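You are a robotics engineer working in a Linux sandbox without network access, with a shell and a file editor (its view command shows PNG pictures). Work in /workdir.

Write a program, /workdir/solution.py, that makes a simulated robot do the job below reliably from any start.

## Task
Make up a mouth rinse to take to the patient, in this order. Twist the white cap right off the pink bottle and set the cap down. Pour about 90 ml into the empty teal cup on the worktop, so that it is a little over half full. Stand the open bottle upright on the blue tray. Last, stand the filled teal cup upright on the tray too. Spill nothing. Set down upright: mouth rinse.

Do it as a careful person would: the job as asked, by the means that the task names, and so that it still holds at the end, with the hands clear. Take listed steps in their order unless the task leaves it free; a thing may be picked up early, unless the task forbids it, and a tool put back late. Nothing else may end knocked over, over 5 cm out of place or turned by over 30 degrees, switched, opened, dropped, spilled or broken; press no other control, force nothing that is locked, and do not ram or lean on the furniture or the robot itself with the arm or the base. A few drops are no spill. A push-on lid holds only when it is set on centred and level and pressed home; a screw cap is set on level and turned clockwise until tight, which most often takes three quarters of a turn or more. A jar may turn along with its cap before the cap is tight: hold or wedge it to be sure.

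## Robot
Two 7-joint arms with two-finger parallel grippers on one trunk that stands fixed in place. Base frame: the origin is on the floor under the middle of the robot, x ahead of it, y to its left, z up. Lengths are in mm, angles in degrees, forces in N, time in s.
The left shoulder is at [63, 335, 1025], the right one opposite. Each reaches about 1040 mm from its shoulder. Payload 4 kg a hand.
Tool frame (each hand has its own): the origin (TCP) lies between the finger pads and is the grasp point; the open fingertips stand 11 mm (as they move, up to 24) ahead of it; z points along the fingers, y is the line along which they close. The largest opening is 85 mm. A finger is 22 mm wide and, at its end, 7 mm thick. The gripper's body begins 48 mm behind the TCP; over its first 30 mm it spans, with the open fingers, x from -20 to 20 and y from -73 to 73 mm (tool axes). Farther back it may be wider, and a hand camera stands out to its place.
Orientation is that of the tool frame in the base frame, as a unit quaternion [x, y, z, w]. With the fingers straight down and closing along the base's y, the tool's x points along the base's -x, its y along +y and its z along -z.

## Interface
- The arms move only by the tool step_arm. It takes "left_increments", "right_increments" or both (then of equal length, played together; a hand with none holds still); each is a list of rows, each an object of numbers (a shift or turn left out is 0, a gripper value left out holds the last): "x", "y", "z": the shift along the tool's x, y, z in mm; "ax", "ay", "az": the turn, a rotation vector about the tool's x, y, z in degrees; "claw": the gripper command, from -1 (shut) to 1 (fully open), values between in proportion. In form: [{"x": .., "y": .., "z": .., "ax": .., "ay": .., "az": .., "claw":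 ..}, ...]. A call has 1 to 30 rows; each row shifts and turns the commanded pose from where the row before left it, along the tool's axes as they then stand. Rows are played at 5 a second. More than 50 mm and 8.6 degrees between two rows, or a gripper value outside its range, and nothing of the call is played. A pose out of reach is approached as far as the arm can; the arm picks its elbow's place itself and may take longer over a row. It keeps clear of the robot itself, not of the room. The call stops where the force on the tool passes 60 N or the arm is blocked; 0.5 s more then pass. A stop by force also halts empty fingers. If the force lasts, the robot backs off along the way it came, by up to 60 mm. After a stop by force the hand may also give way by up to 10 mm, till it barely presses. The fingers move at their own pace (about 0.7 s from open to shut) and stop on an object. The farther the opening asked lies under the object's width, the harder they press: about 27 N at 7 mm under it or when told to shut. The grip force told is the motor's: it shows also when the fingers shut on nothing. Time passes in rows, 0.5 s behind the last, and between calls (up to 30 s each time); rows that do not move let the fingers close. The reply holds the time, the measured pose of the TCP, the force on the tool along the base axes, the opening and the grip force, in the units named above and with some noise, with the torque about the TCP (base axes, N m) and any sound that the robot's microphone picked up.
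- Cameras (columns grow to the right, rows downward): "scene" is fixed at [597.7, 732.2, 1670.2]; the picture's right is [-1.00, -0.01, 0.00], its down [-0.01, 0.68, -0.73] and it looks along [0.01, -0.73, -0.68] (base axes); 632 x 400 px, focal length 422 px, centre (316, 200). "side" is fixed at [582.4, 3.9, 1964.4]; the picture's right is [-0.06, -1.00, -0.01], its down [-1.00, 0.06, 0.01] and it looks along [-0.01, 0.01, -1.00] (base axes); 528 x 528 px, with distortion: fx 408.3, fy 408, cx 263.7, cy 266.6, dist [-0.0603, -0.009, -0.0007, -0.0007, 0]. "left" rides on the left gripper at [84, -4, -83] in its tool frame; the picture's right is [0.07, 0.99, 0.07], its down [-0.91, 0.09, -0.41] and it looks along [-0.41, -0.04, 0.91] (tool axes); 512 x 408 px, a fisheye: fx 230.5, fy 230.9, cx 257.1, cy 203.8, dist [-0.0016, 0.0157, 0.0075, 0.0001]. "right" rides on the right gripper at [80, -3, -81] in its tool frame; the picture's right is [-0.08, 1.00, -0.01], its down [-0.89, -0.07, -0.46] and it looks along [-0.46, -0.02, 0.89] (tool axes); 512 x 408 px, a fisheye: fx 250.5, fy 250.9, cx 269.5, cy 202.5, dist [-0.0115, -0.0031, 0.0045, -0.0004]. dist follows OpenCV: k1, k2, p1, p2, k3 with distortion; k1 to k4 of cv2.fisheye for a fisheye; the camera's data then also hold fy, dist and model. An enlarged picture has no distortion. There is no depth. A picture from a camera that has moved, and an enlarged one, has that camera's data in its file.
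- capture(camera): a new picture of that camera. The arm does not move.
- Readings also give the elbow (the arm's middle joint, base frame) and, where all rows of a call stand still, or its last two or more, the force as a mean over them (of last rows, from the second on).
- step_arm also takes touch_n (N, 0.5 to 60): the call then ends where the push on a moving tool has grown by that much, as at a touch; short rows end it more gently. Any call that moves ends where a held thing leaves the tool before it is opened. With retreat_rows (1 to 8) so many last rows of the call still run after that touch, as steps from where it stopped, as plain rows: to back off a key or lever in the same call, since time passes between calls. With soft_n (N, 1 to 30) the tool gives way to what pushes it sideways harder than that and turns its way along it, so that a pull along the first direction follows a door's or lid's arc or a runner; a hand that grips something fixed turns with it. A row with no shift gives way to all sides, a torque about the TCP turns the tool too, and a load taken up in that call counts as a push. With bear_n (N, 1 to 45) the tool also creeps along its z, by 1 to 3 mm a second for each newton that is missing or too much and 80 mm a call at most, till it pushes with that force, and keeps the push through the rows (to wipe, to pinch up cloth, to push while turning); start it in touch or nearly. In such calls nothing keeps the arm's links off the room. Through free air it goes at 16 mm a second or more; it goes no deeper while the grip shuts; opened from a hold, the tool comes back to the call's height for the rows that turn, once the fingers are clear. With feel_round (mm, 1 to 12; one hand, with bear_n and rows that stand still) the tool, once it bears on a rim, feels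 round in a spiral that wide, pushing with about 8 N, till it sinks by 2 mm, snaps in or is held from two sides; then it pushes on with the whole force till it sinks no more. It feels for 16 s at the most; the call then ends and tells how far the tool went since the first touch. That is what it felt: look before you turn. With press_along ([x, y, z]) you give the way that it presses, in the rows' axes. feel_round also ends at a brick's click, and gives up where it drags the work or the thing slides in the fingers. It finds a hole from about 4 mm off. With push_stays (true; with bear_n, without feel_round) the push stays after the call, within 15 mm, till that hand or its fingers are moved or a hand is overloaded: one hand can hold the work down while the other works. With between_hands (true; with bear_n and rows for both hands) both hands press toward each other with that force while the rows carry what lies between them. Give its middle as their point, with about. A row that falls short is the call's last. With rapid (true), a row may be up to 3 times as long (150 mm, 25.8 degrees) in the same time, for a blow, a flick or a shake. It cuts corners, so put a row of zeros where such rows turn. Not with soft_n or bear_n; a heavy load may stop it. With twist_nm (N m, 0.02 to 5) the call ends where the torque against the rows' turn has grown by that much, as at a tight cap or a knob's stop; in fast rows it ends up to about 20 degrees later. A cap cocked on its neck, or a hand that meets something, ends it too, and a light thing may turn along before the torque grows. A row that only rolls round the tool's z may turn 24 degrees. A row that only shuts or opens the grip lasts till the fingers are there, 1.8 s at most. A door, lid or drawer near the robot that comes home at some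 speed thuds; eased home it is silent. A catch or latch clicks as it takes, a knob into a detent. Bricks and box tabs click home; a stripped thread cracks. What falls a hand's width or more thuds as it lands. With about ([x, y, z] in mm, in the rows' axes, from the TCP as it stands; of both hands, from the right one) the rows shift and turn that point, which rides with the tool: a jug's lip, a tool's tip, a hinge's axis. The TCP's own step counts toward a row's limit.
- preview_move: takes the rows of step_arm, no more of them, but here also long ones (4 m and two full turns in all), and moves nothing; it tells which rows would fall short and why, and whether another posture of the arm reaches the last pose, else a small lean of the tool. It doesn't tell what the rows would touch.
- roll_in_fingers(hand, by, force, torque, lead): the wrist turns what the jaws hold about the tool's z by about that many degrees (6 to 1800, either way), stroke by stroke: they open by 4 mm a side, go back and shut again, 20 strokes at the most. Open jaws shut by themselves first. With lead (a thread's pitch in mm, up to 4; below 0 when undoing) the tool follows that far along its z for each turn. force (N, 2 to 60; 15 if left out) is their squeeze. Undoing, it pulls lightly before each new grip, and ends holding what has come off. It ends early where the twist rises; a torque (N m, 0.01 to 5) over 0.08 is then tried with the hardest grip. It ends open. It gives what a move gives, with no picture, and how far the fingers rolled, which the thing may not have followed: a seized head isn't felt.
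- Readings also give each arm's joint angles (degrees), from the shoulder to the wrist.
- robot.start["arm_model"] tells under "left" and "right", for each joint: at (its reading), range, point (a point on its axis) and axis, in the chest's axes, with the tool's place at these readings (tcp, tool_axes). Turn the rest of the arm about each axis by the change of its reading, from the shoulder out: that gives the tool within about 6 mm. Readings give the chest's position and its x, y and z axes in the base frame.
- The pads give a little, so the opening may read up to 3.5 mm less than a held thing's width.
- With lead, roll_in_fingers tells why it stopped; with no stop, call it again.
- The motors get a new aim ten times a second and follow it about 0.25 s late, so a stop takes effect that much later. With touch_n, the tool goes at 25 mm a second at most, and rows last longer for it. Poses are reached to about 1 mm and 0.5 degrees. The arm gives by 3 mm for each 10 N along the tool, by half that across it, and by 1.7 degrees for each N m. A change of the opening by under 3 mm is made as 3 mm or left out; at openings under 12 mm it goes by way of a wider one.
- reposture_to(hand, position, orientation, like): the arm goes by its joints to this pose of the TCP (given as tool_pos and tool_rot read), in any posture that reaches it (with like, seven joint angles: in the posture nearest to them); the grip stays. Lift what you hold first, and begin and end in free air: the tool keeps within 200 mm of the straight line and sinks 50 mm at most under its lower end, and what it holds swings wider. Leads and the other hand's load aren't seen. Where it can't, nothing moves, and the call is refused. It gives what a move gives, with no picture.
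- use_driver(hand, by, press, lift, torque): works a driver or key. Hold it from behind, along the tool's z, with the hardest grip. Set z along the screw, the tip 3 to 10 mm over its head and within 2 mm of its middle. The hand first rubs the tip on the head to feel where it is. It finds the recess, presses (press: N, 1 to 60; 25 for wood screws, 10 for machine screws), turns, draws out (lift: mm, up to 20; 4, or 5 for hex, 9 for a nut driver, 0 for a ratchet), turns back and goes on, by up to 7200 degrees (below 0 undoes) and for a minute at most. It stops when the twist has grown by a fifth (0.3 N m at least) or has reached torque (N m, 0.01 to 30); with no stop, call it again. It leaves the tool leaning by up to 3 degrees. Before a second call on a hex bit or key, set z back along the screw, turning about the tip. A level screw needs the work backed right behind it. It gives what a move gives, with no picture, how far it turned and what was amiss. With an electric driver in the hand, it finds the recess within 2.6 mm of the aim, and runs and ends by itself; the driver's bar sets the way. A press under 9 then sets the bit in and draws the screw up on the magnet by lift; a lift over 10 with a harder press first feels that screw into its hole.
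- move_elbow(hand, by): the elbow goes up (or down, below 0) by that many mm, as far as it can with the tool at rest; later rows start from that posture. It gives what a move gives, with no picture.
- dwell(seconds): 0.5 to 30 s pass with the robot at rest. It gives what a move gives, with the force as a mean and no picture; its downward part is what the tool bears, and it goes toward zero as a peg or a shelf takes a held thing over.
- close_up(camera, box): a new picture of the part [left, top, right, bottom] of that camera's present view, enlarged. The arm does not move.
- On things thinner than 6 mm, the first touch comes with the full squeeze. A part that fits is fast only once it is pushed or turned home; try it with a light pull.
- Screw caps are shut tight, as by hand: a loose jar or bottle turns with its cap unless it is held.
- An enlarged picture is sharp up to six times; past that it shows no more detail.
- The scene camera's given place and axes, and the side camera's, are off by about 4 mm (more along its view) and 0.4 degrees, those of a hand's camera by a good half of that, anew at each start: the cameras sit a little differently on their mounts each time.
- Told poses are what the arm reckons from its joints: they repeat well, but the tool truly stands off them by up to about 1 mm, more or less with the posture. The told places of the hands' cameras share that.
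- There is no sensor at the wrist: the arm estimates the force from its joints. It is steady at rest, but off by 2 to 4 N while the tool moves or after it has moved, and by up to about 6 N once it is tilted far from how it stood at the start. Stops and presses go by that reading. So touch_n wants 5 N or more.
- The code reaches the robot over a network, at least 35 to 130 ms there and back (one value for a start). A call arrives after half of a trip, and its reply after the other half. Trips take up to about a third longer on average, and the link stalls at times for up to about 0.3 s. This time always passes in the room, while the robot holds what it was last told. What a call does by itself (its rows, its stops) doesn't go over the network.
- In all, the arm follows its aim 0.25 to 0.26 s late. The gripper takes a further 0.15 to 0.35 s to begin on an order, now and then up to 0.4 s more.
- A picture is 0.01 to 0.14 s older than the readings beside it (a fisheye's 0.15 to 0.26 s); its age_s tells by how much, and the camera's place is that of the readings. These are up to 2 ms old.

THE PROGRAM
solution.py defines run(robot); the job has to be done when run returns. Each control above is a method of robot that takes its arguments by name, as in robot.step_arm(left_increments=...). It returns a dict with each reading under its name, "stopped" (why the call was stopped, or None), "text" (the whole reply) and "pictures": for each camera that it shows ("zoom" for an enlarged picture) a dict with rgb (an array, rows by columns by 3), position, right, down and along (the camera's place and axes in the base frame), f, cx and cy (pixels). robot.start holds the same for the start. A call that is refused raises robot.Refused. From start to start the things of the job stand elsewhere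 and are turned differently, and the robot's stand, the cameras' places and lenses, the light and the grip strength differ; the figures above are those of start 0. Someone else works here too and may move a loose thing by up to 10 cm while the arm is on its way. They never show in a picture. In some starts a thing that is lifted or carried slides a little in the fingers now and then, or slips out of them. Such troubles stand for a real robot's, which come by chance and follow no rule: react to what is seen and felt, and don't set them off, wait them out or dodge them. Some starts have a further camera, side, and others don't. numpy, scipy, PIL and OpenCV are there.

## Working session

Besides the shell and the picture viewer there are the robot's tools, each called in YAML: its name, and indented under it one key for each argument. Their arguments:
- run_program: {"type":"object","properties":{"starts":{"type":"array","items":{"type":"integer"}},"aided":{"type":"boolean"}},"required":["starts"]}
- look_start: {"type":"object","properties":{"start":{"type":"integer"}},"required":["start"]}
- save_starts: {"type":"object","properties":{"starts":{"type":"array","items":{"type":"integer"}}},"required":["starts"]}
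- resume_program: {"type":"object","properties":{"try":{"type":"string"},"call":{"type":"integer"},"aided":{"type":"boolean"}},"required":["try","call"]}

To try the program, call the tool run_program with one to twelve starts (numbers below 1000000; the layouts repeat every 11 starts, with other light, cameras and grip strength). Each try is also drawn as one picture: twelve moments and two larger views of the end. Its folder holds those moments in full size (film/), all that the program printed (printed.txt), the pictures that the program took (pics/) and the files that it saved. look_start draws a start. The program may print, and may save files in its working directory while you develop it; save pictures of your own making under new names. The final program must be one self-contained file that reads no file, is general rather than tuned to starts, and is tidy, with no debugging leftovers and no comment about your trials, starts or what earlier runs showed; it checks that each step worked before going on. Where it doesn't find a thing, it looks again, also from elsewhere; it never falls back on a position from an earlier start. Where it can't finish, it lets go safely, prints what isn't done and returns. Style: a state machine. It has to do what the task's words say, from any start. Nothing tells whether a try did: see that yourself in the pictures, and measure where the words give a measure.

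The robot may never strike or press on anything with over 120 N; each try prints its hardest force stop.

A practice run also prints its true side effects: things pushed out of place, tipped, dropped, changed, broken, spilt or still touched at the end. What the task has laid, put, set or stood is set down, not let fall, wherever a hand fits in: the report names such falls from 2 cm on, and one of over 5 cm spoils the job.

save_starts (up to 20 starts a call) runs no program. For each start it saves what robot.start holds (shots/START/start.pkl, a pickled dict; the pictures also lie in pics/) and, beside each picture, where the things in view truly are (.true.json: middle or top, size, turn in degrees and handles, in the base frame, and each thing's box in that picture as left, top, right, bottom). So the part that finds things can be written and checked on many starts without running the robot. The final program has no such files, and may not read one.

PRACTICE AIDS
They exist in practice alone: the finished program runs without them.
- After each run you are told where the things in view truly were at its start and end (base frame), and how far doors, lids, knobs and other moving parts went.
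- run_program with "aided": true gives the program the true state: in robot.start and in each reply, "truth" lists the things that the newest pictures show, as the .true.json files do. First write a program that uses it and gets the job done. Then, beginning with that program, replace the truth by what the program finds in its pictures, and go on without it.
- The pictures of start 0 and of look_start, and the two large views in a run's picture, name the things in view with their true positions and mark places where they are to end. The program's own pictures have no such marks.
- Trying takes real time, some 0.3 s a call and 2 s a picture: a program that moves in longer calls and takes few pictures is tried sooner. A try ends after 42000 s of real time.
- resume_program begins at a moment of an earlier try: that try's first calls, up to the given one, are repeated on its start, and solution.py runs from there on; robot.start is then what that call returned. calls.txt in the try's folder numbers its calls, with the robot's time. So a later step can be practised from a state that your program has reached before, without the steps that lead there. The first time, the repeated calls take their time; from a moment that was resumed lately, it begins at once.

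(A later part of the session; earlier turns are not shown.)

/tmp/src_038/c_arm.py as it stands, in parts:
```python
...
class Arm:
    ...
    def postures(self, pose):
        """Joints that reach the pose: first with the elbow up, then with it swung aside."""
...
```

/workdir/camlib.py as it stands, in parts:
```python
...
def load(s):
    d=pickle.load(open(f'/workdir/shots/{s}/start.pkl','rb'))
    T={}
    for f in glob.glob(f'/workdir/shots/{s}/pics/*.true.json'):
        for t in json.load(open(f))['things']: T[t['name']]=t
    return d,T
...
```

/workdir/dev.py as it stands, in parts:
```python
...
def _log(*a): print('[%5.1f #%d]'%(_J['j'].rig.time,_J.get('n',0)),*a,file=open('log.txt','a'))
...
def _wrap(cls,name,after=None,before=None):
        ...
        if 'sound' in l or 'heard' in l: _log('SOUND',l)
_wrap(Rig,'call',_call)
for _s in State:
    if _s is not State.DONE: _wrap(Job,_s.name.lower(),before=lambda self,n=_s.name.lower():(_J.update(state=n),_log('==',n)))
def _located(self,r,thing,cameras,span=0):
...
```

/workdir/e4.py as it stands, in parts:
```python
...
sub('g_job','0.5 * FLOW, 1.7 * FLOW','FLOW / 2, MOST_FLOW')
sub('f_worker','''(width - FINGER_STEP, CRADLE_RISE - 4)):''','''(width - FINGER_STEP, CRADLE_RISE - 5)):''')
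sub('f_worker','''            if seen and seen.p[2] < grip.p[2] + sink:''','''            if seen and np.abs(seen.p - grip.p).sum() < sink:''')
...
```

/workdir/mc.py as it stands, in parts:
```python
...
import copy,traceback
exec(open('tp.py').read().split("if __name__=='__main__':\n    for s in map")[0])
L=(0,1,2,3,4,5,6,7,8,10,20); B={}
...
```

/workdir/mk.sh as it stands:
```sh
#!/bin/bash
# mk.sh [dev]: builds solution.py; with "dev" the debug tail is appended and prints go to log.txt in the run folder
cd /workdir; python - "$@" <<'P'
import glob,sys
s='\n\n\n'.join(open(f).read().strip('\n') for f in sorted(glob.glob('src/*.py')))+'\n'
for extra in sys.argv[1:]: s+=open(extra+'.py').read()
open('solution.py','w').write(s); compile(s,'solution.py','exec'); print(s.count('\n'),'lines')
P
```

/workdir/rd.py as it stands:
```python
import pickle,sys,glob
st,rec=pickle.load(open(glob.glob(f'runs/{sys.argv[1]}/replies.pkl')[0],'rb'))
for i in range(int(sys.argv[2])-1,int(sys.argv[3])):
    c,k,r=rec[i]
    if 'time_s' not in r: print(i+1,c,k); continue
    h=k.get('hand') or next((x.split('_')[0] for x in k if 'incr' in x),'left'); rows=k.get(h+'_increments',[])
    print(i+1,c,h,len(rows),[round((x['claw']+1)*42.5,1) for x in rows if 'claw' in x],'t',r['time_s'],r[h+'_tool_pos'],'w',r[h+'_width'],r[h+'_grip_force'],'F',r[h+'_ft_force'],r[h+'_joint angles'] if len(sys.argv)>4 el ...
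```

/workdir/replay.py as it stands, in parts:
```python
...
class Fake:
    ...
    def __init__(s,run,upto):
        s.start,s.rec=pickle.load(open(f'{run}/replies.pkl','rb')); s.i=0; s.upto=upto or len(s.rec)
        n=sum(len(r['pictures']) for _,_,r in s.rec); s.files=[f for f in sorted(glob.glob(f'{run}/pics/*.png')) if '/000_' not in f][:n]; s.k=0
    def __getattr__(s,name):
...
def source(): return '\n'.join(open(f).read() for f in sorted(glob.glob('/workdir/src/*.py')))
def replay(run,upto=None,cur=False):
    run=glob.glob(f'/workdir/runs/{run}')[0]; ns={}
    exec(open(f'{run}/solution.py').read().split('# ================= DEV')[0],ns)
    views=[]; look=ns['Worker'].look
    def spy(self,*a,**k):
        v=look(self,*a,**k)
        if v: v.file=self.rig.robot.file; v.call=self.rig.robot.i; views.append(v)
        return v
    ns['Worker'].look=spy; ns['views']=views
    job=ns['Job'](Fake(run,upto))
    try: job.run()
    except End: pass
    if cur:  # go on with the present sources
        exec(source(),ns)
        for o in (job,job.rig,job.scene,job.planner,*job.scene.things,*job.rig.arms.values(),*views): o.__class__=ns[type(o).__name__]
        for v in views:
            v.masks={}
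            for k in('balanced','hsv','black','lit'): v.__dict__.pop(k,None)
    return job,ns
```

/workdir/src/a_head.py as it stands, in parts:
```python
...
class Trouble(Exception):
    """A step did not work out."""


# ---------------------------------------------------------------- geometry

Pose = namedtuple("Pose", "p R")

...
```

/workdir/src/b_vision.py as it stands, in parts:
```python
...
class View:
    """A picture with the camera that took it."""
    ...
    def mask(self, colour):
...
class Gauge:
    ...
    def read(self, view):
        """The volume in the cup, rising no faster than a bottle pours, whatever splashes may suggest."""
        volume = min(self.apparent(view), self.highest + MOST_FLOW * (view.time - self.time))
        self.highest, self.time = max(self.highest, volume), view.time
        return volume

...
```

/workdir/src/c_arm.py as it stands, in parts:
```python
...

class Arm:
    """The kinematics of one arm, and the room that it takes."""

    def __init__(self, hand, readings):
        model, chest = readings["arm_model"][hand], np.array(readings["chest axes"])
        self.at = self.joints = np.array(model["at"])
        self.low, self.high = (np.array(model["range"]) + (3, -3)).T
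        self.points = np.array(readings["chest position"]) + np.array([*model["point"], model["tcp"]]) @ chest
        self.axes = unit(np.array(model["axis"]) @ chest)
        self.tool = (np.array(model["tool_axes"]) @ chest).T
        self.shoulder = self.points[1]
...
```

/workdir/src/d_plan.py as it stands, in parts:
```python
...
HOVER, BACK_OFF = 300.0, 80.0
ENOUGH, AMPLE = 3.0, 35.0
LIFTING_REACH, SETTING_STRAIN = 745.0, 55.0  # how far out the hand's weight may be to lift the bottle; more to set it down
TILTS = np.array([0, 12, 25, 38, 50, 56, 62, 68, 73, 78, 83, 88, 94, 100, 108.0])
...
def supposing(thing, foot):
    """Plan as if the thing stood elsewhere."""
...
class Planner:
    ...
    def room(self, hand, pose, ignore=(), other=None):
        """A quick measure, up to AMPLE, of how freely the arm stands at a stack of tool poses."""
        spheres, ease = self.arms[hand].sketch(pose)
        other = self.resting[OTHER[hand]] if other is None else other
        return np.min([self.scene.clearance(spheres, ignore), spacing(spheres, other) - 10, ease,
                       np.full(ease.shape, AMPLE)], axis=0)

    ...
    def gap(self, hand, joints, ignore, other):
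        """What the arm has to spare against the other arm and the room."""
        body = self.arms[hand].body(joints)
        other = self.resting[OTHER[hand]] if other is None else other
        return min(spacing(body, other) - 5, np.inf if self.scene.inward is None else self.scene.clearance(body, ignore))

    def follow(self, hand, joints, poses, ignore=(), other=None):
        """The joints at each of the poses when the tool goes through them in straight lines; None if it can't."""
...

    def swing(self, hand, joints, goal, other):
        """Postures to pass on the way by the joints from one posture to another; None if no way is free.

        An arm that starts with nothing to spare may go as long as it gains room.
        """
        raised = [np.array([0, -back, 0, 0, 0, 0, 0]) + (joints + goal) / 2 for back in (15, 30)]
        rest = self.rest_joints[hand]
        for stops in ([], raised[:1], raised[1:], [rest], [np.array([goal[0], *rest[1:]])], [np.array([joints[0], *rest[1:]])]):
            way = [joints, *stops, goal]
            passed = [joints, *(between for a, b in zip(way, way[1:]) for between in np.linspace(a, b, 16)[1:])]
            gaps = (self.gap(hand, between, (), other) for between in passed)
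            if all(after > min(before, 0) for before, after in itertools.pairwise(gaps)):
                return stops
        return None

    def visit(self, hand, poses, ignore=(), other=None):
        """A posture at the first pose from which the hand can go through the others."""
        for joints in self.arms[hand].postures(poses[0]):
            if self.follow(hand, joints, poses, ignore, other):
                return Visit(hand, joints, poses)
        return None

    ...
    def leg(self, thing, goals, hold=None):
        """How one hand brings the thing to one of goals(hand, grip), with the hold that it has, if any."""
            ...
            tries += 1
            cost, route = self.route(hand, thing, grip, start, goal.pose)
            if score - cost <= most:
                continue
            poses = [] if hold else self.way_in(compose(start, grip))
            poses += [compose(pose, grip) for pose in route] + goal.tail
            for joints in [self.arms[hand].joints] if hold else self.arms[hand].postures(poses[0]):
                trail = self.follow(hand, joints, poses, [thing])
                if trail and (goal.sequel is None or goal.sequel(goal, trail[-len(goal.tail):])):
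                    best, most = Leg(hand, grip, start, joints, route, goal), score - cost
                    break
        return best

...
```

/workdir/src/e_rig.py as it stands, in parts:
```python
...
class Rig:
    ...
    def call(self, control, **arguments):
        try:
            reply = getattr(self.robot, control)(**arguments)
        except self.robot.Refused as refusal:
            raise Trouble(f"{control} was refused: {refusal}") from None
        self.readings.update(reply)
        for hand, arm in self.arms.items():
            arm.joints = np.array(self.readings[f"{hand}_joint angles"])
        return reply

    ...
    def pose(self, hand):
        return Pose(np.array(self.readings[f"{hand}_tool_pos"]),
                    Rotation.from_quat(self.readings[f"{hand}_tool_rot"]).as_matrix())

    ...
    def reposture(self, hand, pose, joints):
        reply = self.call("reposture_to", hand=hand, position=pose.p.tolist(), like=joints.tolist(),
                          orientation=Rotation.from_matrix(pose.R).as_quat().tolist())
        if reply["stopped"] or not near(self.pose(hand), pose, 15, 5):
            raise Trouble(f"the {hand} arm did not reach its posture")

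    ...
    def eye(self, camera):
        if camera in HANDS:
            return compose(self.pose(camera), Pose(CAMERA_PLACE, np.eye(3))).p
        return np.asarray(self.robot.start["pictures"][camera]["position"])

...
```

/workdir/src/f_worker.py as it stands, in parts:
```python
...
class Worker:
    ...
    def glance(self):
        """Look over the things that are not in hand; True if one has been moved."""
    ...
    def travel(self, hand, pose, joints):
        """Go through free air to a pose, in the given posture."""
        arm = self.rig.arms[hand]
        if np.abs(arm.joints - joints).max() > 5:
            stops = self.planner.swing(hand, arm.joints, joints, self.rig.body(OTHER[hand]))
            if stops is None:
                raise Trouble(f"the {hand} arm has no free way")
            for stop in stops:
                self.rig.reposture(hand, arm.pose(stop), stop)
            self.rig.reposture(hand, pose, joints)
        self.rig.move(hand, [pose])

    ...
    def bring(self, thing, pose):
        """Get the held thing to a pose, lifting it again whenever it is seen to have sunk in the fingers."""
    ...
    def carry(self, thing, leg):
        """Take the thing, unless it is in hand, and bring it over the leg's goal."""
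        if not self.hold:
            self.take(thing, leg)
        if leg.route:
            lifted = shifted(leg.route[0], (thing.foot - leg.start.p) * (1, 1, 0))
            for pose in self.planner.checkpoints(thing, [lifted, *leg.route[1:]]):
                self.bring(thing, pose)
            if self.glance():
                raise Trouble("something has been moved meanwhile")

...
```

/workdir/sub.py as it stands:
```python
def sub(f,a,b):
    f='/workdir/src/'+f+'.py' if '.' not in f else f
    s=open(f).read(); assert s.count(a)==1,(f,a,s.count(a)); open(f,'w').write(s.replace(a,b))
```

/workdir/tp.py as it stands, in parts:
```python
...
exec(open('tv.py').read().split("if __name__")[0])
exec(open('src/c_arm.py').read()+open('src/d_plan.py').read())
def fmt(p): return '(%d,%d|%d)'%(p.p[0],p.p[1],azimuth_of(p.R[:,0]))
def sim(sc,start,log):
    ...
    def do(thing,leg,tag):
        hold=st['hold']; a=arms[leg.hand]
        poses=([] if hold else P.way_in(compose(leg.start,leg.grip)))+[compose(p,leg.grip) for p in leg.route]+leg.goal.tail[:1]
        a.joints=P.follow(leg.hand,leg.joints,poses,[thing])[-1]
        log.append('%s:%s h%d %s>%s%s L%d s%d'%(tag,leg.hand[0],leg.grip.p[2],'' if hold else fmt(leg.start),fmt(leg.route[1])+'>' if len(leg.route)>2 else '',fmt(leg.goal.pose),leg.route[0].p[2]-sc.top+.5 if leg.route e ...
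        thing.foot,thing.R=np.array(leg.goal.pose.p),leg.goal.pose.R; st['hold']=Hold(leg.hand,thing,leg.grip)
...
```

```bash
cd /workdir && python - <<'E'
from sub import sub
s=open('src/d_plan.py').read()
a=s.index('    def swing('); b=s.index('    def visit(')
sub('d_plan', s[a:b], '''    def swing(self, hand, joints, goal, other=None):
        """Postures to pass on the way by the joints from one posture to another; None if no way is free.

        A way that stays high and keeps a margin comes first. An arm that starts with less may go as long as it gains room.
        """
        arm, ends = self.arms[hand], np.array([goal, joints, self.rest_joints[hand]])
        vias = [ends[np.repeat(picks, (1, 3, 3)), range(7)] for picks in itertools.product(range(3), repeat=3)]
        vias += [(joints + goal) / 2 - (0, back, 0, 0, 0, 0, 0) for back in (15, 30)]
        vias.sort(key=lambda via: np.linalg.norm(via - ends[:2], axis=1).sum())
        high = min(arm.pose(joints).p[2], arm.pose(goal).p[2]) - 45
        demands = [(high, min(20, self.gap(hand, goal, (), other) / 2)), (-np.inf, 0)]
        for (floor, margin), via in itertools.product(demands, vias):
            gaps = (min(self.gap(hand, between, (), other) - margin, arm.pose(between).p[2] - floor)
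                    for between in subdivide([joints, via, goal], 5))
            if all(after > min(before, 0) for before, after in itertools.pairwise(gaps)):
                return subdivide([joints, via, goal], SWING_STEP)[1:-1]
        return None

    def from_rest(self, hand, joints, other=None):
        return self.swing(hand, self.rest_joints[hand], joints, other) is not None

''')
sub('d_plan','''            if self.follow(hand, joints, poses, ignore, other):
                return Visit''','''            if self.follow(hand, joints, poses, ignore, other) and self.from_rest(hand, joints, other):
                return Visit''')
sub('d_plan','''                if trail and (goal.sequel is None or goal.sequel(goal, trail[-len(goal.tail):])):''',
'''                if (trail and (hold or self.from_rest(hand, joints))
                        and (goal.sequel is None or goal.sequel(goal, trail[-len(goal.tail):]))):''')
sub('d_plan','''ENOUGH, AMPLE = 3.0, 35.0
''','''SWING_STEP = 56.0  # so far the arm goes straight by its joints, without a detour of its own
ENOUGH, AMPLE = 3.0, 35.0  # the least room that will do, and the most that counts
''')
sub('c_arm','''

class Arm:''','''

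def subdivide(postures, step):
    """Postures from the first of the given ones through the others, at most step apart in every joint."""
    pieces = [np.linspace(a, b, int(np.ceil(np.abs(b - a).max() / step)) + 1)[1:] for a, b in itertools.pairwise(postures)]
    return np.vstack([postures[0], *pieces])


class Arm:''')
sub('f_worker','''            for stop in stops:
                self.rig.reposture(hand, arm.pose(stop), stop)''','''            for stop in stops:
                with suppress(Refusal):
                    self.rig.reposture(hand, arm.pose(stop), stop)''')
sub('a_head','''    """A step did not work out."""
''','''    """A step did not work out."""


class Refusal(Trouble):
    """The robot refused a call, and nothing moved."""
''')
sub('e_rig','raise Trouble(f"{control} was refused','raise Refusal(f"{control} was refused')
sub('f_worker','''                self.bring(thing, pose)
            if self.glance():
                raise Trouble("something has been moved meanwhile")''','''                self.bring(thing, pose)
                if self.glance():
                    raise Trouble("something has been moved meanwhile")''')
t=open('tp.py').read()
t=t.replace("""        log.append('%s:%s h%d""","""        if tag!='pour':
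            e=P.follow(leg.hand,a.joints,leg.goal.tail,[thing])[-1]
            with supposing(thing,leg.goal.pose.p):
                if P.swing(leg.hand,e,P.rest_joints[leg.hand]) is None: log.append('NOPARK')
        log.append('%s:%s h%d""")
open('tp.py','w').write(t)
d=open('dev.py').read()
d=d.replace("_wrap(Rig,'call',_call)\n","_wrap(Rig,'call',_call)\nRefusal.__init__=lambda self,text:_log('REFUSED',text)\n")
open('dev.py','w').write(d)
E
./mk.sh dev fake; (timeout 560 python mc.py 200 233 > mc_a.txt 2>&1 &) ; timeout 560 python mc.py 233 266 > mc_b.txt 2>&1; sleep 5; cat mc_a.txt mc_b.txt | awk '{print $3}' | sort | uniq -c; cat mc_a.txt mc_b.txt | awk '{print $4}' | tr -d s | sort -n | tail -5; grep -h -E "False|NOPARK|Error" mc_a.txt mc_b.txt | cut -c1-500 | head
```

```text
1974 lines
     63 True
22
24
24
26
38
```

run_program:
  starts: [54,55,59,60,61,62,63]
  aided: true

```text
start 54: the program ran to its end; ended at 418 s after 403 calls; force stops 0; side effects: none; picture: runs/049_start54/film.png
truly, at the start (base frame, mm): mouth rinse bottle middle [911.0, 14.0, 943.0], turned -70.0 degrees; rinse cup middle [727.0, -7.0, 890.0], turned -75.0 degrees; instrument tray middle [660.0, 464.0, 859.0], turned -180.0 degrees
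truly, at the end (base frame, mm): mouth rinse bottle middle [722.0, 451.0, 947.0], turned 16.0 degrees; rinse cup middle [600.0, 451.0, 894.0], turned -46.0 degrees; instrument tray middle [660.0, 464.0, 859.0], turned -180.0 degrees
truly, parts that move: surgical motor test button slides from 0 (shut) to 3 (open) mm: -0 at the start, -0 to -0 on the way, -0 at the end; surgical motor power switch turns from -25 (shut) to 25 (open) degrees: -25 at the start, -25 to -25 on the way, -25 at the end; deep cabinet top drawer slides from 0 (shut) to 354 (open) mm: 0 at the start, 0 to 0 on the way, 0 at the end; exam trolley top drawer slides from 0 (shut) to 305 (open) mm: 0 at the start, 0 to 0 on the way, 0 at the end; exam trolley fourth drawer slides from 0 (shut) to 305 (open) mm: 0 at the start, 0 to 0 on the way, 0 at the end; exam trolley third drawer slides from 0 (shut) to 305 (open) mm: 0 at the start, 0 to 0 on the way, 0 at the end; wall cupboard right flap turns from 0 (shut) to 85 (open) degrees: 0 at the start, 0 to 0 on the way, 0 at the end
STAND_BOTTLE: the bottle no longer stands where it stood
OFFER: something has been moved meanwhile
BOTTLE_TO_TRAY: something has been moved meanwhile
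CUP_TO_TRAY: the cup no longer stands where it stood
Done, with 92 ml in the cup.

start 55: the program ran to its end; ended at 398 s after 413 calls; force stops 0; side effects: none; picture: runs/049_start55/film.png
truly, at the start (base frame, mm): mouth rinse bottle middle [904.0, -62.0, 979.0], turned -151.0 degrees; rinse cup middle [768.0, -129.0, 924.0], turned -26.0 degrees; instrument tray middle [794.0, 177.0, 892.0], turned -131.0 degrees
truly, at the end (base frame, mm): mouth rinse bottle middle [822.0, 236.0, 983.0], turned 177.0 degrees; rinse cup middle [763.0, 121.0, 928.0], turned -16.0 degrees; instrument tray middle [795.0, 177.0, 892.0], turned -131.0 degrees; lid middle [600.0, -471.0, 891.0], turned 8.0 degrees
truly, parts that move: surgical motor test button slides from 0 (shut) to 3 (open) mm: -0 at the start, -0 to -0 on the way, -0 at the end; surgical motor power switch turns from -25 (shut) to 25 (open) degrees: -25 at the start, -25 to -25 on the way, -25 at the end; deep cabinet top drawer slides from 0 (shut) to 369 (open) mm: 0 at the start, 0 to 0 on the way, 0 at the end; exam trolley top drawer slides from 0 (shut) to 318 (open) mm: 0 at the start, 0 to 0 on the way, 0 at the end; exam trolley fourth drawer slides from 0 (shut) to 318 (open) mm: 0 at the start, 0 to 0 on the way, 0 at the end
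STAND_BOTTLE: the bottle no longer stands where it stood
OFFER: something has been moved meanwhile
BOTTLE_TO_TRAY: something has been moved meanwhile
CUP_TO_TRAY: the cup no longer stands where it stood
Done, with 86 ml in the cup.

start 59: the program ran to its end; ended at 397 s after 392 calls; force stops 0; side effects: none; picture: runs/049_start59/film.png
truly, at the start (base frame, mm): mouth rinse bottle middle [862.0, -215.0, 948.0], turned 83.0 degrees; rinse cup middle [752.0, -54.0, 895.0], turned 117.0 degrees; instrument tray middle [770.0, 378.0, 863.0], turned -156.0 degrees
truly, at the end (base frame, mm): mouth rinse bottle middle [834.0, 389.0, 952.0], turned 115.0 degrees; rinse cup middle [717.0, 339.0, 899.0], turned 145.0 degrees; instrument tray middle [770.0, 378.0, 863.0], turned -156.0 degrees
truly, parts that move: surgical motor test button slides from 0 (shut) to 3 (open) mm: -0 at the start, -0 to -0 on the way, -0 at the end; wall cupboard right flap turns from 0 (shut) to 85 (open) degrees: 0 at the start, 0 to 0 on the way, 0 at the end; deep cabinet top drawer slides from 0 (shut) to 360 (open) mm: 0 at the start, 0 to 0 on the way, 0 at the end; exam trolley top drawer slides from 0 (shut) to 310 (open) mm: 0 at the start, 0 to 0 on the way, 0 at the end; surgical motor power switch turns from -25 (shut) to 25 (open) degrees: -25 at the start, -25 to -25 on the way, -25 at the end
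STAND_BOTTLE: the bottle no longer stands where it stood
OFFER: something has been moved meanwhile
BOTTLE_TO_TRAY: something has been moved meanwhile
CUP_TO_TRAY: the cup no longer stands where it stood
Done, with 96 ml in the cup.

start 60: the program ran to its end; ended at 455 s after 415 calls; force stops 0; side effects: none; picture: runs/049_start60/film.png
truly, at the start (base frame, mm): mouth rinse bottle middle [926.0, -125.0, 958.0], turned 10.0 degrees; rinse cup middle [646.0, -153.0, 904.0], turned 153.0 degrees; instrument tray middle [726.0, 196.0, 873.0], turned -66.0 degrees
truly, at the end (base frame, mm): mouth rinse bottle middle [715.0, 258.0, 962.0], turned 54.0 degrees; rinse cup middle [736.0, 132.0, 908.0], turned 141.0 degrees; instrument tray middle [726.0, 196.0, 873.0], turned -66.0 degrees; lid middle [600.0, -561.0, 872.0], turned 146.0 degrees
truly, parts that move: surgical motor test button slides from 0 (shut) to 3 (open) mm: -0 at the start, -0 to -0 on the way, -0 at the end; wall cupboard right flap turns from 0 (shut) to 85 (open) degrees: 0 at the start, 0 to 0 on the way, 0 at the end; deep cabinet top drawer slides from 0 (shut) to 360 (open) mm: 0 at the start, 0 to 0 on the way, 0 at the end; exam trolley top drawer slides from 0 (shut) to 310 (open) mm: 0 at the start, 0 to 0 on the way, 0 at the end; exam trolley fourth drawer slides from 0 (shut) to 310 (open) mm: 0 at the start, 0 to 0 on the way, 0 at the end
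STAND_BOTTLE: the bottle no longer stands where it stood
OFFER: something has been moved meanwhile
BOTTLE_TO_TRAY: something has been moved meanwhile
CUP_TO_TRAY: the cup no longer stands where it stood
Done, with 92 ml in the cup.

start 61: the program ran to its end; ended at 522 s after 535 calls; force stops 0; side effects: none; picture: runs/049_start61/film.png
truly, at the start (base frame, mm): mouth rinse bottle middle [972.0, -37.0, 947.0], turned -137.0 degrees; rinse cup middle [842.0, -40.0, 894.0], turned 106.0 degrees; instrument tray middle [829.0, 194.0, 862.0], turned -137.0 degrees
truly, at the end (base frame, mm): mouth rinse bottle middle [790.0, 118.0, 951.0], turned 166.0 degrees; rinse cup middle [862.0, 246.0, 898.0], turned 68.0 degrees; instrument tray middle [829.0, 194.0, 862.0], turned -137.0 degrees; lid middle [631.0, 402.0, 861.0], turned 135.0 degrees
truly, parts that move: surgical motor test button slides from 0 (shut) to 3 (open) mm: -0 at the start, -0 to -0 on the way, -0 at the end; surgical motor power switch turns from -25 (shut) to 25 (open) degrees: -25 at the start, -25 to -25 on the way, -25 at the end; wall cupboard left flap turns from 0 (shut) to 85 (open) degrees: 0 at the start, 0 to 0 on the way, 0 at the end; deep cabinet top drawer slides from 0 (shut) to 360 (open) mm: 0 at the start, 0 to 0 on the way, 0 at the end; exam trolley top drawer slides from 0 (shut) to 310 (open) mm: 0 at the start, 0 to 0 on the way, 0 at the end; exam trolley fourth drawer slides from 0 (shut) to 310 (open) mm: 0 at the start, 0 to 0 on the way, 0 at the end; exam trolley third drawer slides from 0 (shut) to 310 (open) mm: 0 at the start, 0 to 0 on the way, 0 at the end
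STAND_BOTTLE: the bottle no longer stands where it stood
STAND_BOTTLE: the bottle has slipped
STAND_BOTTLE: the bottle has slipped
Letting go: the bottle has slipped
OFFER: something has been moved meanwhile
BOTTLE_TO_TRAY: something has been moved meanwhile
CUP_TO_TRAY: the cup no longer stands where it stood
Done, with 96 ml in the cup.

start 62: the program ran to its end; ended at 422 s after 396 calls; force stops 0; side effects: none; picture: runs/049_start62/film.png
truly, at the start (base frame, mm): mouth rinse bottle middle [897.0, -260.0, 931.0], turned -33.0 degrees; rinse cup middle [650.0, -203.0, 879.0], turned 170.0 degrees; instrument tray middle [854.0, 320.0, 848.0], turned 79.0 degrees
truly, at the end (base frame, mm): mouth rinse bottle middle [878.0, 373.0, 935.0], turned 5.0 degrees; rinse cup middle [825.0, 264.0, 882.0], turned -162.0 degrees; instrument tray middle [854.0, 320.0, 848.0], turned 79.0 degrees
truly, parts that move: surgical motor test button slides from 0 (shut) to 3 (open) mm: -0 at the start, -0 to -0 on the way, -0 at the end; surgical motor power switch turns from -25 (shut) to 25 (open) degrees: -25 at the start, -25 to -25 on the way, -25 at the end; exam trolley top drawer slides from 0 (shut) to 302 (open) mm: 0 at the start, 0 to 0 on the way, 0 at the end; exam trolley fourth drawer slides from 0 (shut) to 302 (open) mm: 0 at the start, 0 to 0 on the way, 0 at the end; deep cabinet top drawer slides from 0 (shut) to 351 (open) mm: 0 at the start, 0 to 0 on the way, 0 at the end; exam trolley third drawer slides from 0 (shut) to 302 (open) mm: 0 at the start, 0 to 0 on the way, 0 at the end
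STAND_BOTTLE: the bottle no longer stands where it stood
OFFER: something has been moved meanwhile
BOTTLE_TO_TRAY: something has been moved meanwhile
CUP_TO_TRAY: the cup no longer stands where it stood
Done, with 89 ml in the cup.

start 63: the program ran to its end; ended at 422 s after 384 calls; force stops 0; side effects: none; picture: runs/049_start63/film.png
truly, at the start (base frame, mm): mouth rinse bottle middle [716.0, 443.0, 978.0], turned 135.0 degrees; rinse cup middle [903.0, 519.0, 923.0], turned 157.0 degrees; instrument tray middle [550.0, 604.0, 891.0], turned -100.0 degrees; lid middle [716.0, 443.0, 1070.0], turned -145.0 degrees
truly, at the end (base frame, mm): mouth rinse bottle middle [574.0, 662.0, 982.0], turned -153.0 degrees; rinse cup middle [555.0, 541.0, 927.0], turned -154.0 degrees; instrument tray middle [550.0, 604.0, 891.0], turned -100.0 degrees; lid middle [391.0, 641.0, 890.0], turned 75.0 degrees
truly, parts that move: surgical motor test button slides from 0 (shut) to 3 (open) mm: -0 at the start, -0 to -0 on the way, -0 at the end; deep cabinet top drawer slides from 0 (shut) to 368 (open) mm: 0 at the start, 0 to 0 on the way, 0 at the end; exam trolley top drawer slides from 0 (shut) to 317 (open) mm: 0 at the start, 0 to 0 on the way, 0 at the end; exam trolley fourth drawer slides from 0 (shut) to 317 (open) mm: 0 at the start, 0 to 0 on the way, 0 at the end
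STAND_BOTTLE: the bottle no longer stands where it stood
OFFER: something has been moved meanwhile
BOTTLE_TO_TRAY: something has been moved meanwhile
CUP_TO_TRAY: the cup no longer stands where it stood
Done, with 84 ml in the cup.
```

```bash
cd /workdir; sed -n 5,50p runs/049_start61/log.txt | cut -c1-230; grep -h -E ' pour |REFUSED|SOUND' runs/049*/log.txt | cut -c1-260; grep 'loc cup' runs/049_start55/log.txt | cut -c1-80
```

```text
[ 23.6 #28] == stand_bottle
[ 23.6 #28] FAKE bottle really moved by [ 37. -85.  -0.]
[ 23.6 #28]  leg bottle left h81 (927,55,878|-50) (810,110,878|-45) (630,-170,878|-40) > (630,-170,849|-40)
[ 41.3 #36]  loc bottle [976.4 -40.  849.4] s1.016 le:0.76  err [ 4.4 -3. ] foot -3.6 top -0.7 tilt 0
[ 55.9 #42] == stand_bottle
[ 55.9 #45]  leg bottle right h109 (945,-50,863|30) (920,-220,863|30) (630,10,863|30) > (630,10,849|30)
[ 67.5 #50]  loc bottle [972.2 -37.3 849.4] s1.016 ri:0.49  err [ 0.2 -0.3] foot -3.6 top -0.7 tilt 0
[ 69.5 #52]  loc bottle [972.2 -36.8 849.8] s1.015 ri:0.59  err [0.2 0.2] foot -3.2 top -0.3 tilt 0
[ 71.8 #54]   seen [  2.3   0.  107.1] p25.0 sh0.58 had [  0.    0.  109.7] p25.0 w 85.3 0.1  believed-true [0. 1.] z -3.0 tilt 0
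[ 74.6 #58]   seen [ -7.9  -0.  124.3] p25.0 sh0.53 had [  0.    0.  109.7] p25.0 w 67.2 52.0 le:0.0/0.93  believed-true [-5.7 -3.4] z 11.2 tilt 0
[ 77.2 #60]   touch True dz -0.1 [-0.1, -0.5, 3.2]
[ 83.2 #66]   seen None sh0.37 had [  0.    0.  109.7] p25.0 w 67.2 35.0 le:-0.0/0.89  believed-true [-0.9 -0.5] z 12.6 tilt 0
[ 83.2 #68]   seen [ -4.2  -0.  125. ] p25.0 sh0.42 had [  0.    0.  109.7] p25.0 w 67.2 35.0 le:-0.1/0.88  believed-true [-0.9 -0.5] z 12.6 tilt 0
[ 87.2 #71]   touch True dz 0.6 [0.3, 0.6, 2.1]
[ 92.2 #74]  loc bottle [942.7 -46.6 849.8] s1.015 ri:0.48  err [0.7 0.4] foot -3.2 top -0.3 tilt 0
[ 97.6 #77] == stand_bottle
[ 97.6 #80]  leg bottle right h109 (943,-47,864|30) (920,-220,864|30) (630,10,864|30) > (630,10,850|30)
[108.5 #85]  loc bottle [942.5 -46.8 849.8] s1.016 ri:0.47  err [0.5 0.2] foot -3.2 top -0.3 tilt 0
[110.6 #87]  loc bottle [942.8 -46.7 850.1] s1.015 ri:0.60  err [0.8 0.3] foot -2.9 top 0.0 tilt 0
[112.8 #89]   seen [  2.   0. 107.] p25.0 sh0.53 had [  0.    0.  109.7] p25.0 w 85.3 0.0  believed-true [1.2 0.6] z -2.9 tilt 0
[116.2 #93]   seen [ -0.5  -0.  110.6] p25.0 sh0.56 had [  0.    0.  109.7] p25.0 w 67.2 64.8 le:-0.2/0.88  believed-true [ 0.9 -0.4] z -3.0 tilt 0
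[118.2 #99]   seen None sh0.35 had [  0.    0.  109.7] p25.0 w 68.9 65.6 le:6.3/0.59 sc:5.4/0.57  believed-true [-3.1 -3.5] z 17.8 tilt 7
[118.2 #102]   seen None sh0.35 had [  0.    0.  109.7] p25.0 w 68.9 65.6 le:6.1/0.55 sc:5.5/0.58  believed-true [-3.1 -3.5] z 17.8 tilt 7
[120.2 #103]   touch True dz 18.7 [-1.4, 1.8, 0.5]
[124.5 #106]  loc bottle [ 937.  -120.1  850.1] s1.015 ri:0.45  err [-0.  -0.1] foot -2.9 top 0.0 tilt 0
[129.0 #108] == stand_bottle
[129.0 #111]  leg bottle right h81 (936,-120,879|50) (755,-165,879|45) (630,220,879|40) > (630,220,850|40)
[145.8 #118]  loc bottle [ 937.1 -119.9  850.2] s1.015 ri:0.45  err [0.1 0.1] foot -2.8 top 0.1 tilt 0
[148.2 #120]  loc bottle [ 936.7 -120.   850.7] s1.015 ri:0.86  err [-0.3  0. ] foot -2.3 top 0.6 tilt 0
[150.5 #122]   seen [ 2.9  0.  80.8] p10.0 sh0.95 had [ 0.   0.  81.2] p10.0 w 85.3 0.0  believed-true [0.  0.5] z -1.9 tilt 0
[154.5 #126]   seen [-0.5 -0.  80.6] p10.0 sh0.91 had [ 0.   0.  81.2] p10.0 w 69.1 64.0 le:-0.2/0.70  believed-true [0.7 0.1] z -2.0 tilt 1
[156.8 #131]   seen [-1.2 -0.  80.9] p10.0 sh0.86 had [ 0.   0.  81.2] p10.0 w 69.1 64.4 le:-1.7/0.88  believed-true [0.4 0.3] z -1.5 tilt 0
[159.0 #136]   seen [-1.  -0.  81.2] p10.0 sh0.88 had [ 0.   0.  81.2] p10.0 w 69.1 63.8 le:-0.3/0.93  believed-true [0.3 0.1] z -1.0 tilt 1
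[161.3 #141]   seen [-0.8  0.  81.1] p10.0 sh0.89 had [ 0.   0.  81.2] p10.0 w 69.1 64.0 le:-0.5/0.91  believed-true [0.4 0.7] z -1.7 tilt 0
[163.5 #146]   seen [-1.3 -0.  80.6] p10.0 sh0.85 had [ 0.   0.  81.2] p10.0 w 69.1 63.6 le:-0.3/0.87  believed-true [0.3 0.4] z -1.6 tilt 0
[165.6 #151]   seen [-1.1  0.  80.9] p10.0 sh0.86 had [ 0.   0.  81.2] p10.0 w 69.1 64.2 le:-0.5/0.87  believed-true [0.4 0.2] z -1.7 tilt 0
[167.0 #156]   seen [-1.4 -0.  80.9] p10.0 sh0.87 had [ 0.   0.  81.2] p10.0 w 69.1 64.3 le:-0.6/0.88  believed-true [-0.3 -0.4] z -2.1 tilt 1
[168.5 #161]   seen [-1.  -0.  80.9] p10.0 sh0.88 had [ 0.   0.  81.2] p10.0 w 69.1 64.0 le:-0.2/0.81  believed-true [ 0.5 -0.5] z -1.4 tilt 0
[169.9 #166]   seen [-0.8 -0.  81.2] p10.0 sh0.89 had [ 0.   0.  81.2] p10.0 w 69.1 64.3 le:-0.0/0.83  believed-true [-0.   0.3] z -1.8 tilt 0
[171.6 #171]   seen [-1.1 -0.  81.1] p10.0 sh0.91 had [ 0.   0.  81.2] p10.0 w 69.1 64.5 le:-0.2/0.76  believed-true [ 0.6 -0.1] z -2.4 tilt 1
[175.3 #175]   touch True dz 0.5 [-1.6, 0.0, 1.0]
[175.3 #175] == uncap
[212.5 #182] STOP roll_in_fingers it has come off its thread and is still held
[212.5 #182] roll ['fingers rolled: -350.0', 'strokes: 3', 'stopped: it has come off its thread and is still held'] [[-1.4, 1.2, -0.1], [-1.7, 0.0, 0.5]]
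[222.2 #186] == lay_cap
[229.5 #189]   touch True dz 3.0 [-1.3, 0.4, -0.1]
[263.2 #266]  pour 86.0:0 87.4:19 88.6:8 90.0:19 91.4:36 92.8:52 92.8:65 93.8:76 79.6:92
[255.1 #273]  pour 87.5:0 89.1:12 90.4:23 91.5:39 92.6:54 92.4:69 79.1:86
[250.2 #258]  pour 87.3:0 89.2:8 90.4:24 91.7:35 92.1:47 92.8:59 94.2:70 94.7:84 81.1:96
[303.0 #274]  pour 86.1:0 87.4:6 89.4:28 88.9:26 90.4:32 91.6:47 93.1:64 93.3:80 79.8:92
[348.9 #378]  pour 87.8:0 88.9:12 90.8:29 90.8:36 91.8:48 93.0:61 94.1:74 79.6:96
[259.4 #252]  pour 87.9:0 89.0:19 90.3:24 91.8:36 92.9:50 93.7:67 79.8:89
[280.8 #254]  pour 92.2:0 93.1:60 79.7:84
[ 14.2 #22]  loc cup [ 771.2 -127.   876.1] s1.043 sc:0.97 si:0.84 le:0.99 ri:0.
[164.2 #136]  loc cup [ 770.  -128.   876.3] s1.046 sc:0.96 si:0.79 le:0.88 ri:0
[214.8 #180]  loc cup [ 767.3 -128.3  878.3] s1.044 le:0.83  err [-0.7  0.7] foo
[216.8 #185]  loc cup [ 766.  -128.   878.7] s1.043 sc:0.86 si:0.79 le:0.89 ri:0
[350.1 #373]  loc cup [ 765.5 -128.4  878.6] s1.044 ri:0.90  err [-2.5  0.6] foo
[364.0 #384]  loc cup [ 766.  -128.9  878.8] s1.044 ri:0.80  err [-2.   0.1] foo
[367.1 #386]  loc cup [ 766.9 -128.9  879.1] s1.044 ri:0.85  err [-1.1  0.1] foo
[389.5 #408]  loc cup [761.4 119.8 883.2] s1.044 ri:0.86  err [-1.6 -1.2] foot -
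[397.3 #413]  loc cup [761.9 120.2 883.6] s1.043 sc:0.88  err [-1.1 -0.8] foot -
```

View /workdir/runs/049_start61/film.png

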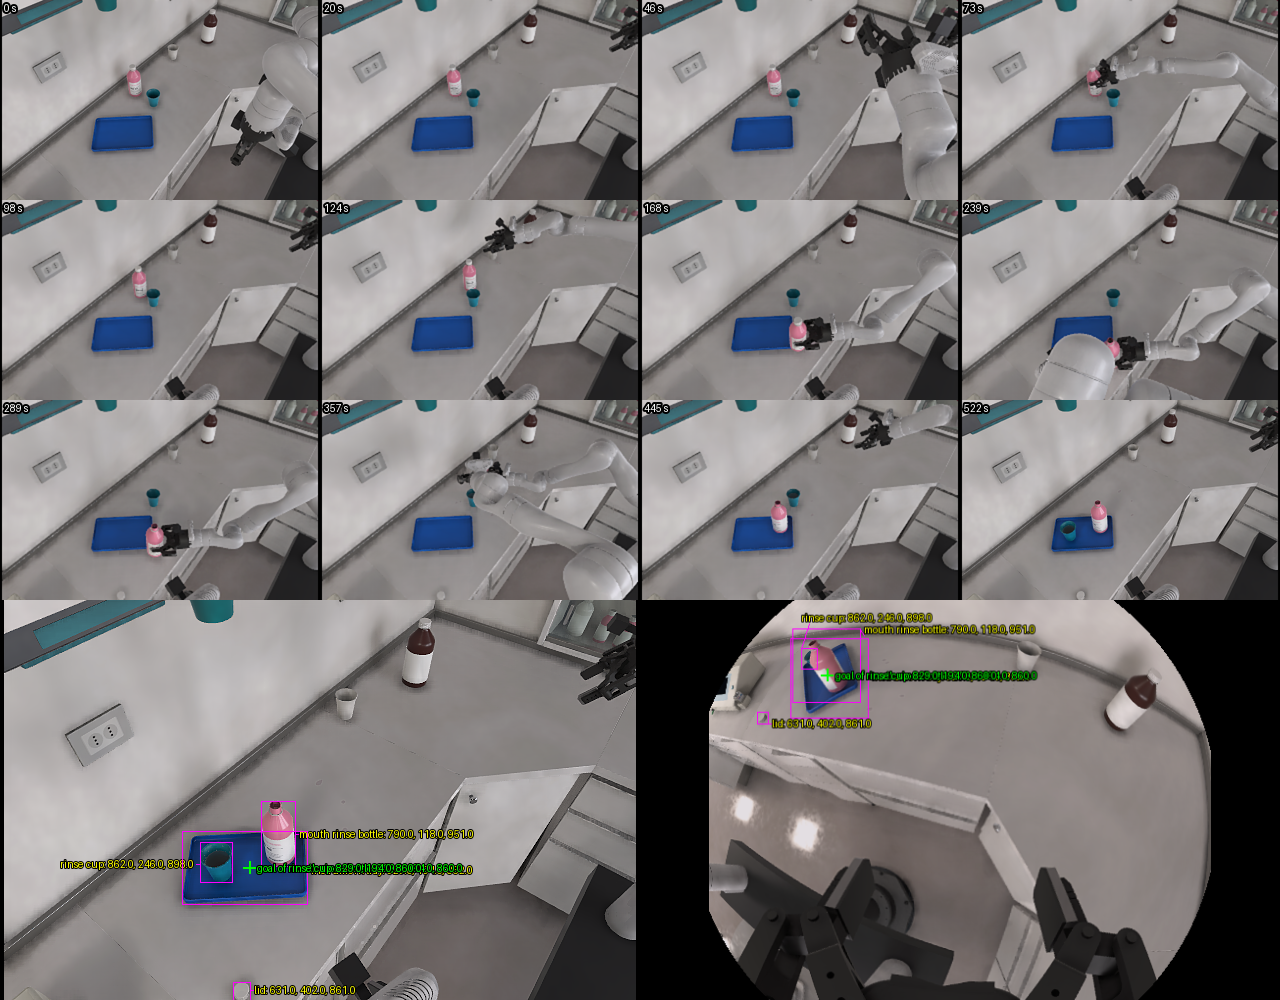

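```bash
cd /workdir && cat > pv.py <<'E'
"""pv.py: views(run) -> {call: View} of all pictures of a try (uncorrected)"""
import pickle,glob,sys,numpy as np,cv2
from replay import source
exec(source())
def views(run,calls=None):
    run=glob.glob(f'/workdir/runs/{run}')[0]; st,rec=pickle.load(open(f'{run}/replies.pkl','rb'))
    files=iter([f for f in sorted(glob.glob(f'{run}/pics/*.png')) if '/000_' not in f]); out={}
    for i,(c,k,r) in enumerate(rec):
        for p in r['pictures'].values():
            f=next(files)
            if calls is None or i+1 in calls: out[i+1]=View(k['camera'],{**p,'rgb':cv2.imread(f)[:,:,::-1].copy()},np.eye(3)); out[i+1].file=f
    return out
if __name__=='__main__':
    V=views(sys.argv[1],set(map(int,sys.argv[3:]))); ims=[]
    for n,v in V.items():
        im=v.rgb.copy(); cs,_=cv2.findContours((v.mask(sys.argv[2])>0.5).astype(np.uint8),cv2.RETR_LIST,cv2.CHAIN_APPROX_NONE); cv2.drawContours(im,cs,-1,(0,255,0),1)
        cv2.putText(im,'%d %s'%(n,v.camera),(5,20),0,0.7,(255,255,0),2); ims.append(cv2.copyMakeBorder(im[:512,:512],0,max(0,512-im.shape[0]),0,0,0))
    while len(ims)%3: ims.append(ims[0]*0)
    cv2.imwrite('pv.png',np.vstack([np.hstack(ims[i:i+3]) for i in range(0,len(ims),3)])[:,:,::-1])
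E
python pv.py 049_start61 pink 50 52 54 66 99 118; cp pv.png pv1.png; python rd.py 049_start63 240 254 | cut -c1-150; python pv.py 049_start63 teal 240 241 242 243 244 245 246 247 248 249 250 251 252 253 254
```

```text
240 step_arm left 1 [] t 270.2 [821.7, 613.4, 983.2] w 68.5 75.7 F [1.9, -2.6, 1.6]  
241 close_up {'camera': 'right', 'box': [237, 203, 291, 257]}
242 step_arm left 1 [] t 271.1 [822.4, 613.4, 985.8] w 68.5 75.3 F [1.4, -3.8, 1.8]  
243 close_up {'camera': 'right', 'box': [237, 203, 291, 257]}
244 close_up {'camera': 'side', 'box': [32, 47, 278, 292]}
245 capture {'camera': 'left'}
246 step_arm left 1 [] t 272.3 [822.4, 612.2, 987.6] w 68.5 75.4 F [2.1, -3.2, 1.5]  
247 close_up {'camera': 'right', 'box': [237, 203, 291, 257]}
248 step_arm left 1 [] t 273.2 [822.7, 612.2, 988.5] w 68.5 75.6 F [2.4, -3.1, 2.7]  
249 close_up {'camera': 'right', 'box': [237, 203, 291, 257]}
250 step_arm left 1 [] t 274.2 [822.7, 612.0, 992.8] w 68.5 75.5 F [2.2, -3.2, 2.0]  
251 close_up {'camera': 'right', 'box': [237, 203, 291, 257]}
252 step_arm left 3 [] t 276.2 [821.2, 613.0, 972.8] w 68.5 74.4 F [0.4, -3.1, 3.3]  
253 dwell left 0 [] t 280.8 [821.4, 612.7, 972.6] w 68.5 74.8 F [0.4, -3.2, 3.3]  
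254 close_up {'camera': 'right', 'box': [237, 203, 291, 257]}
```

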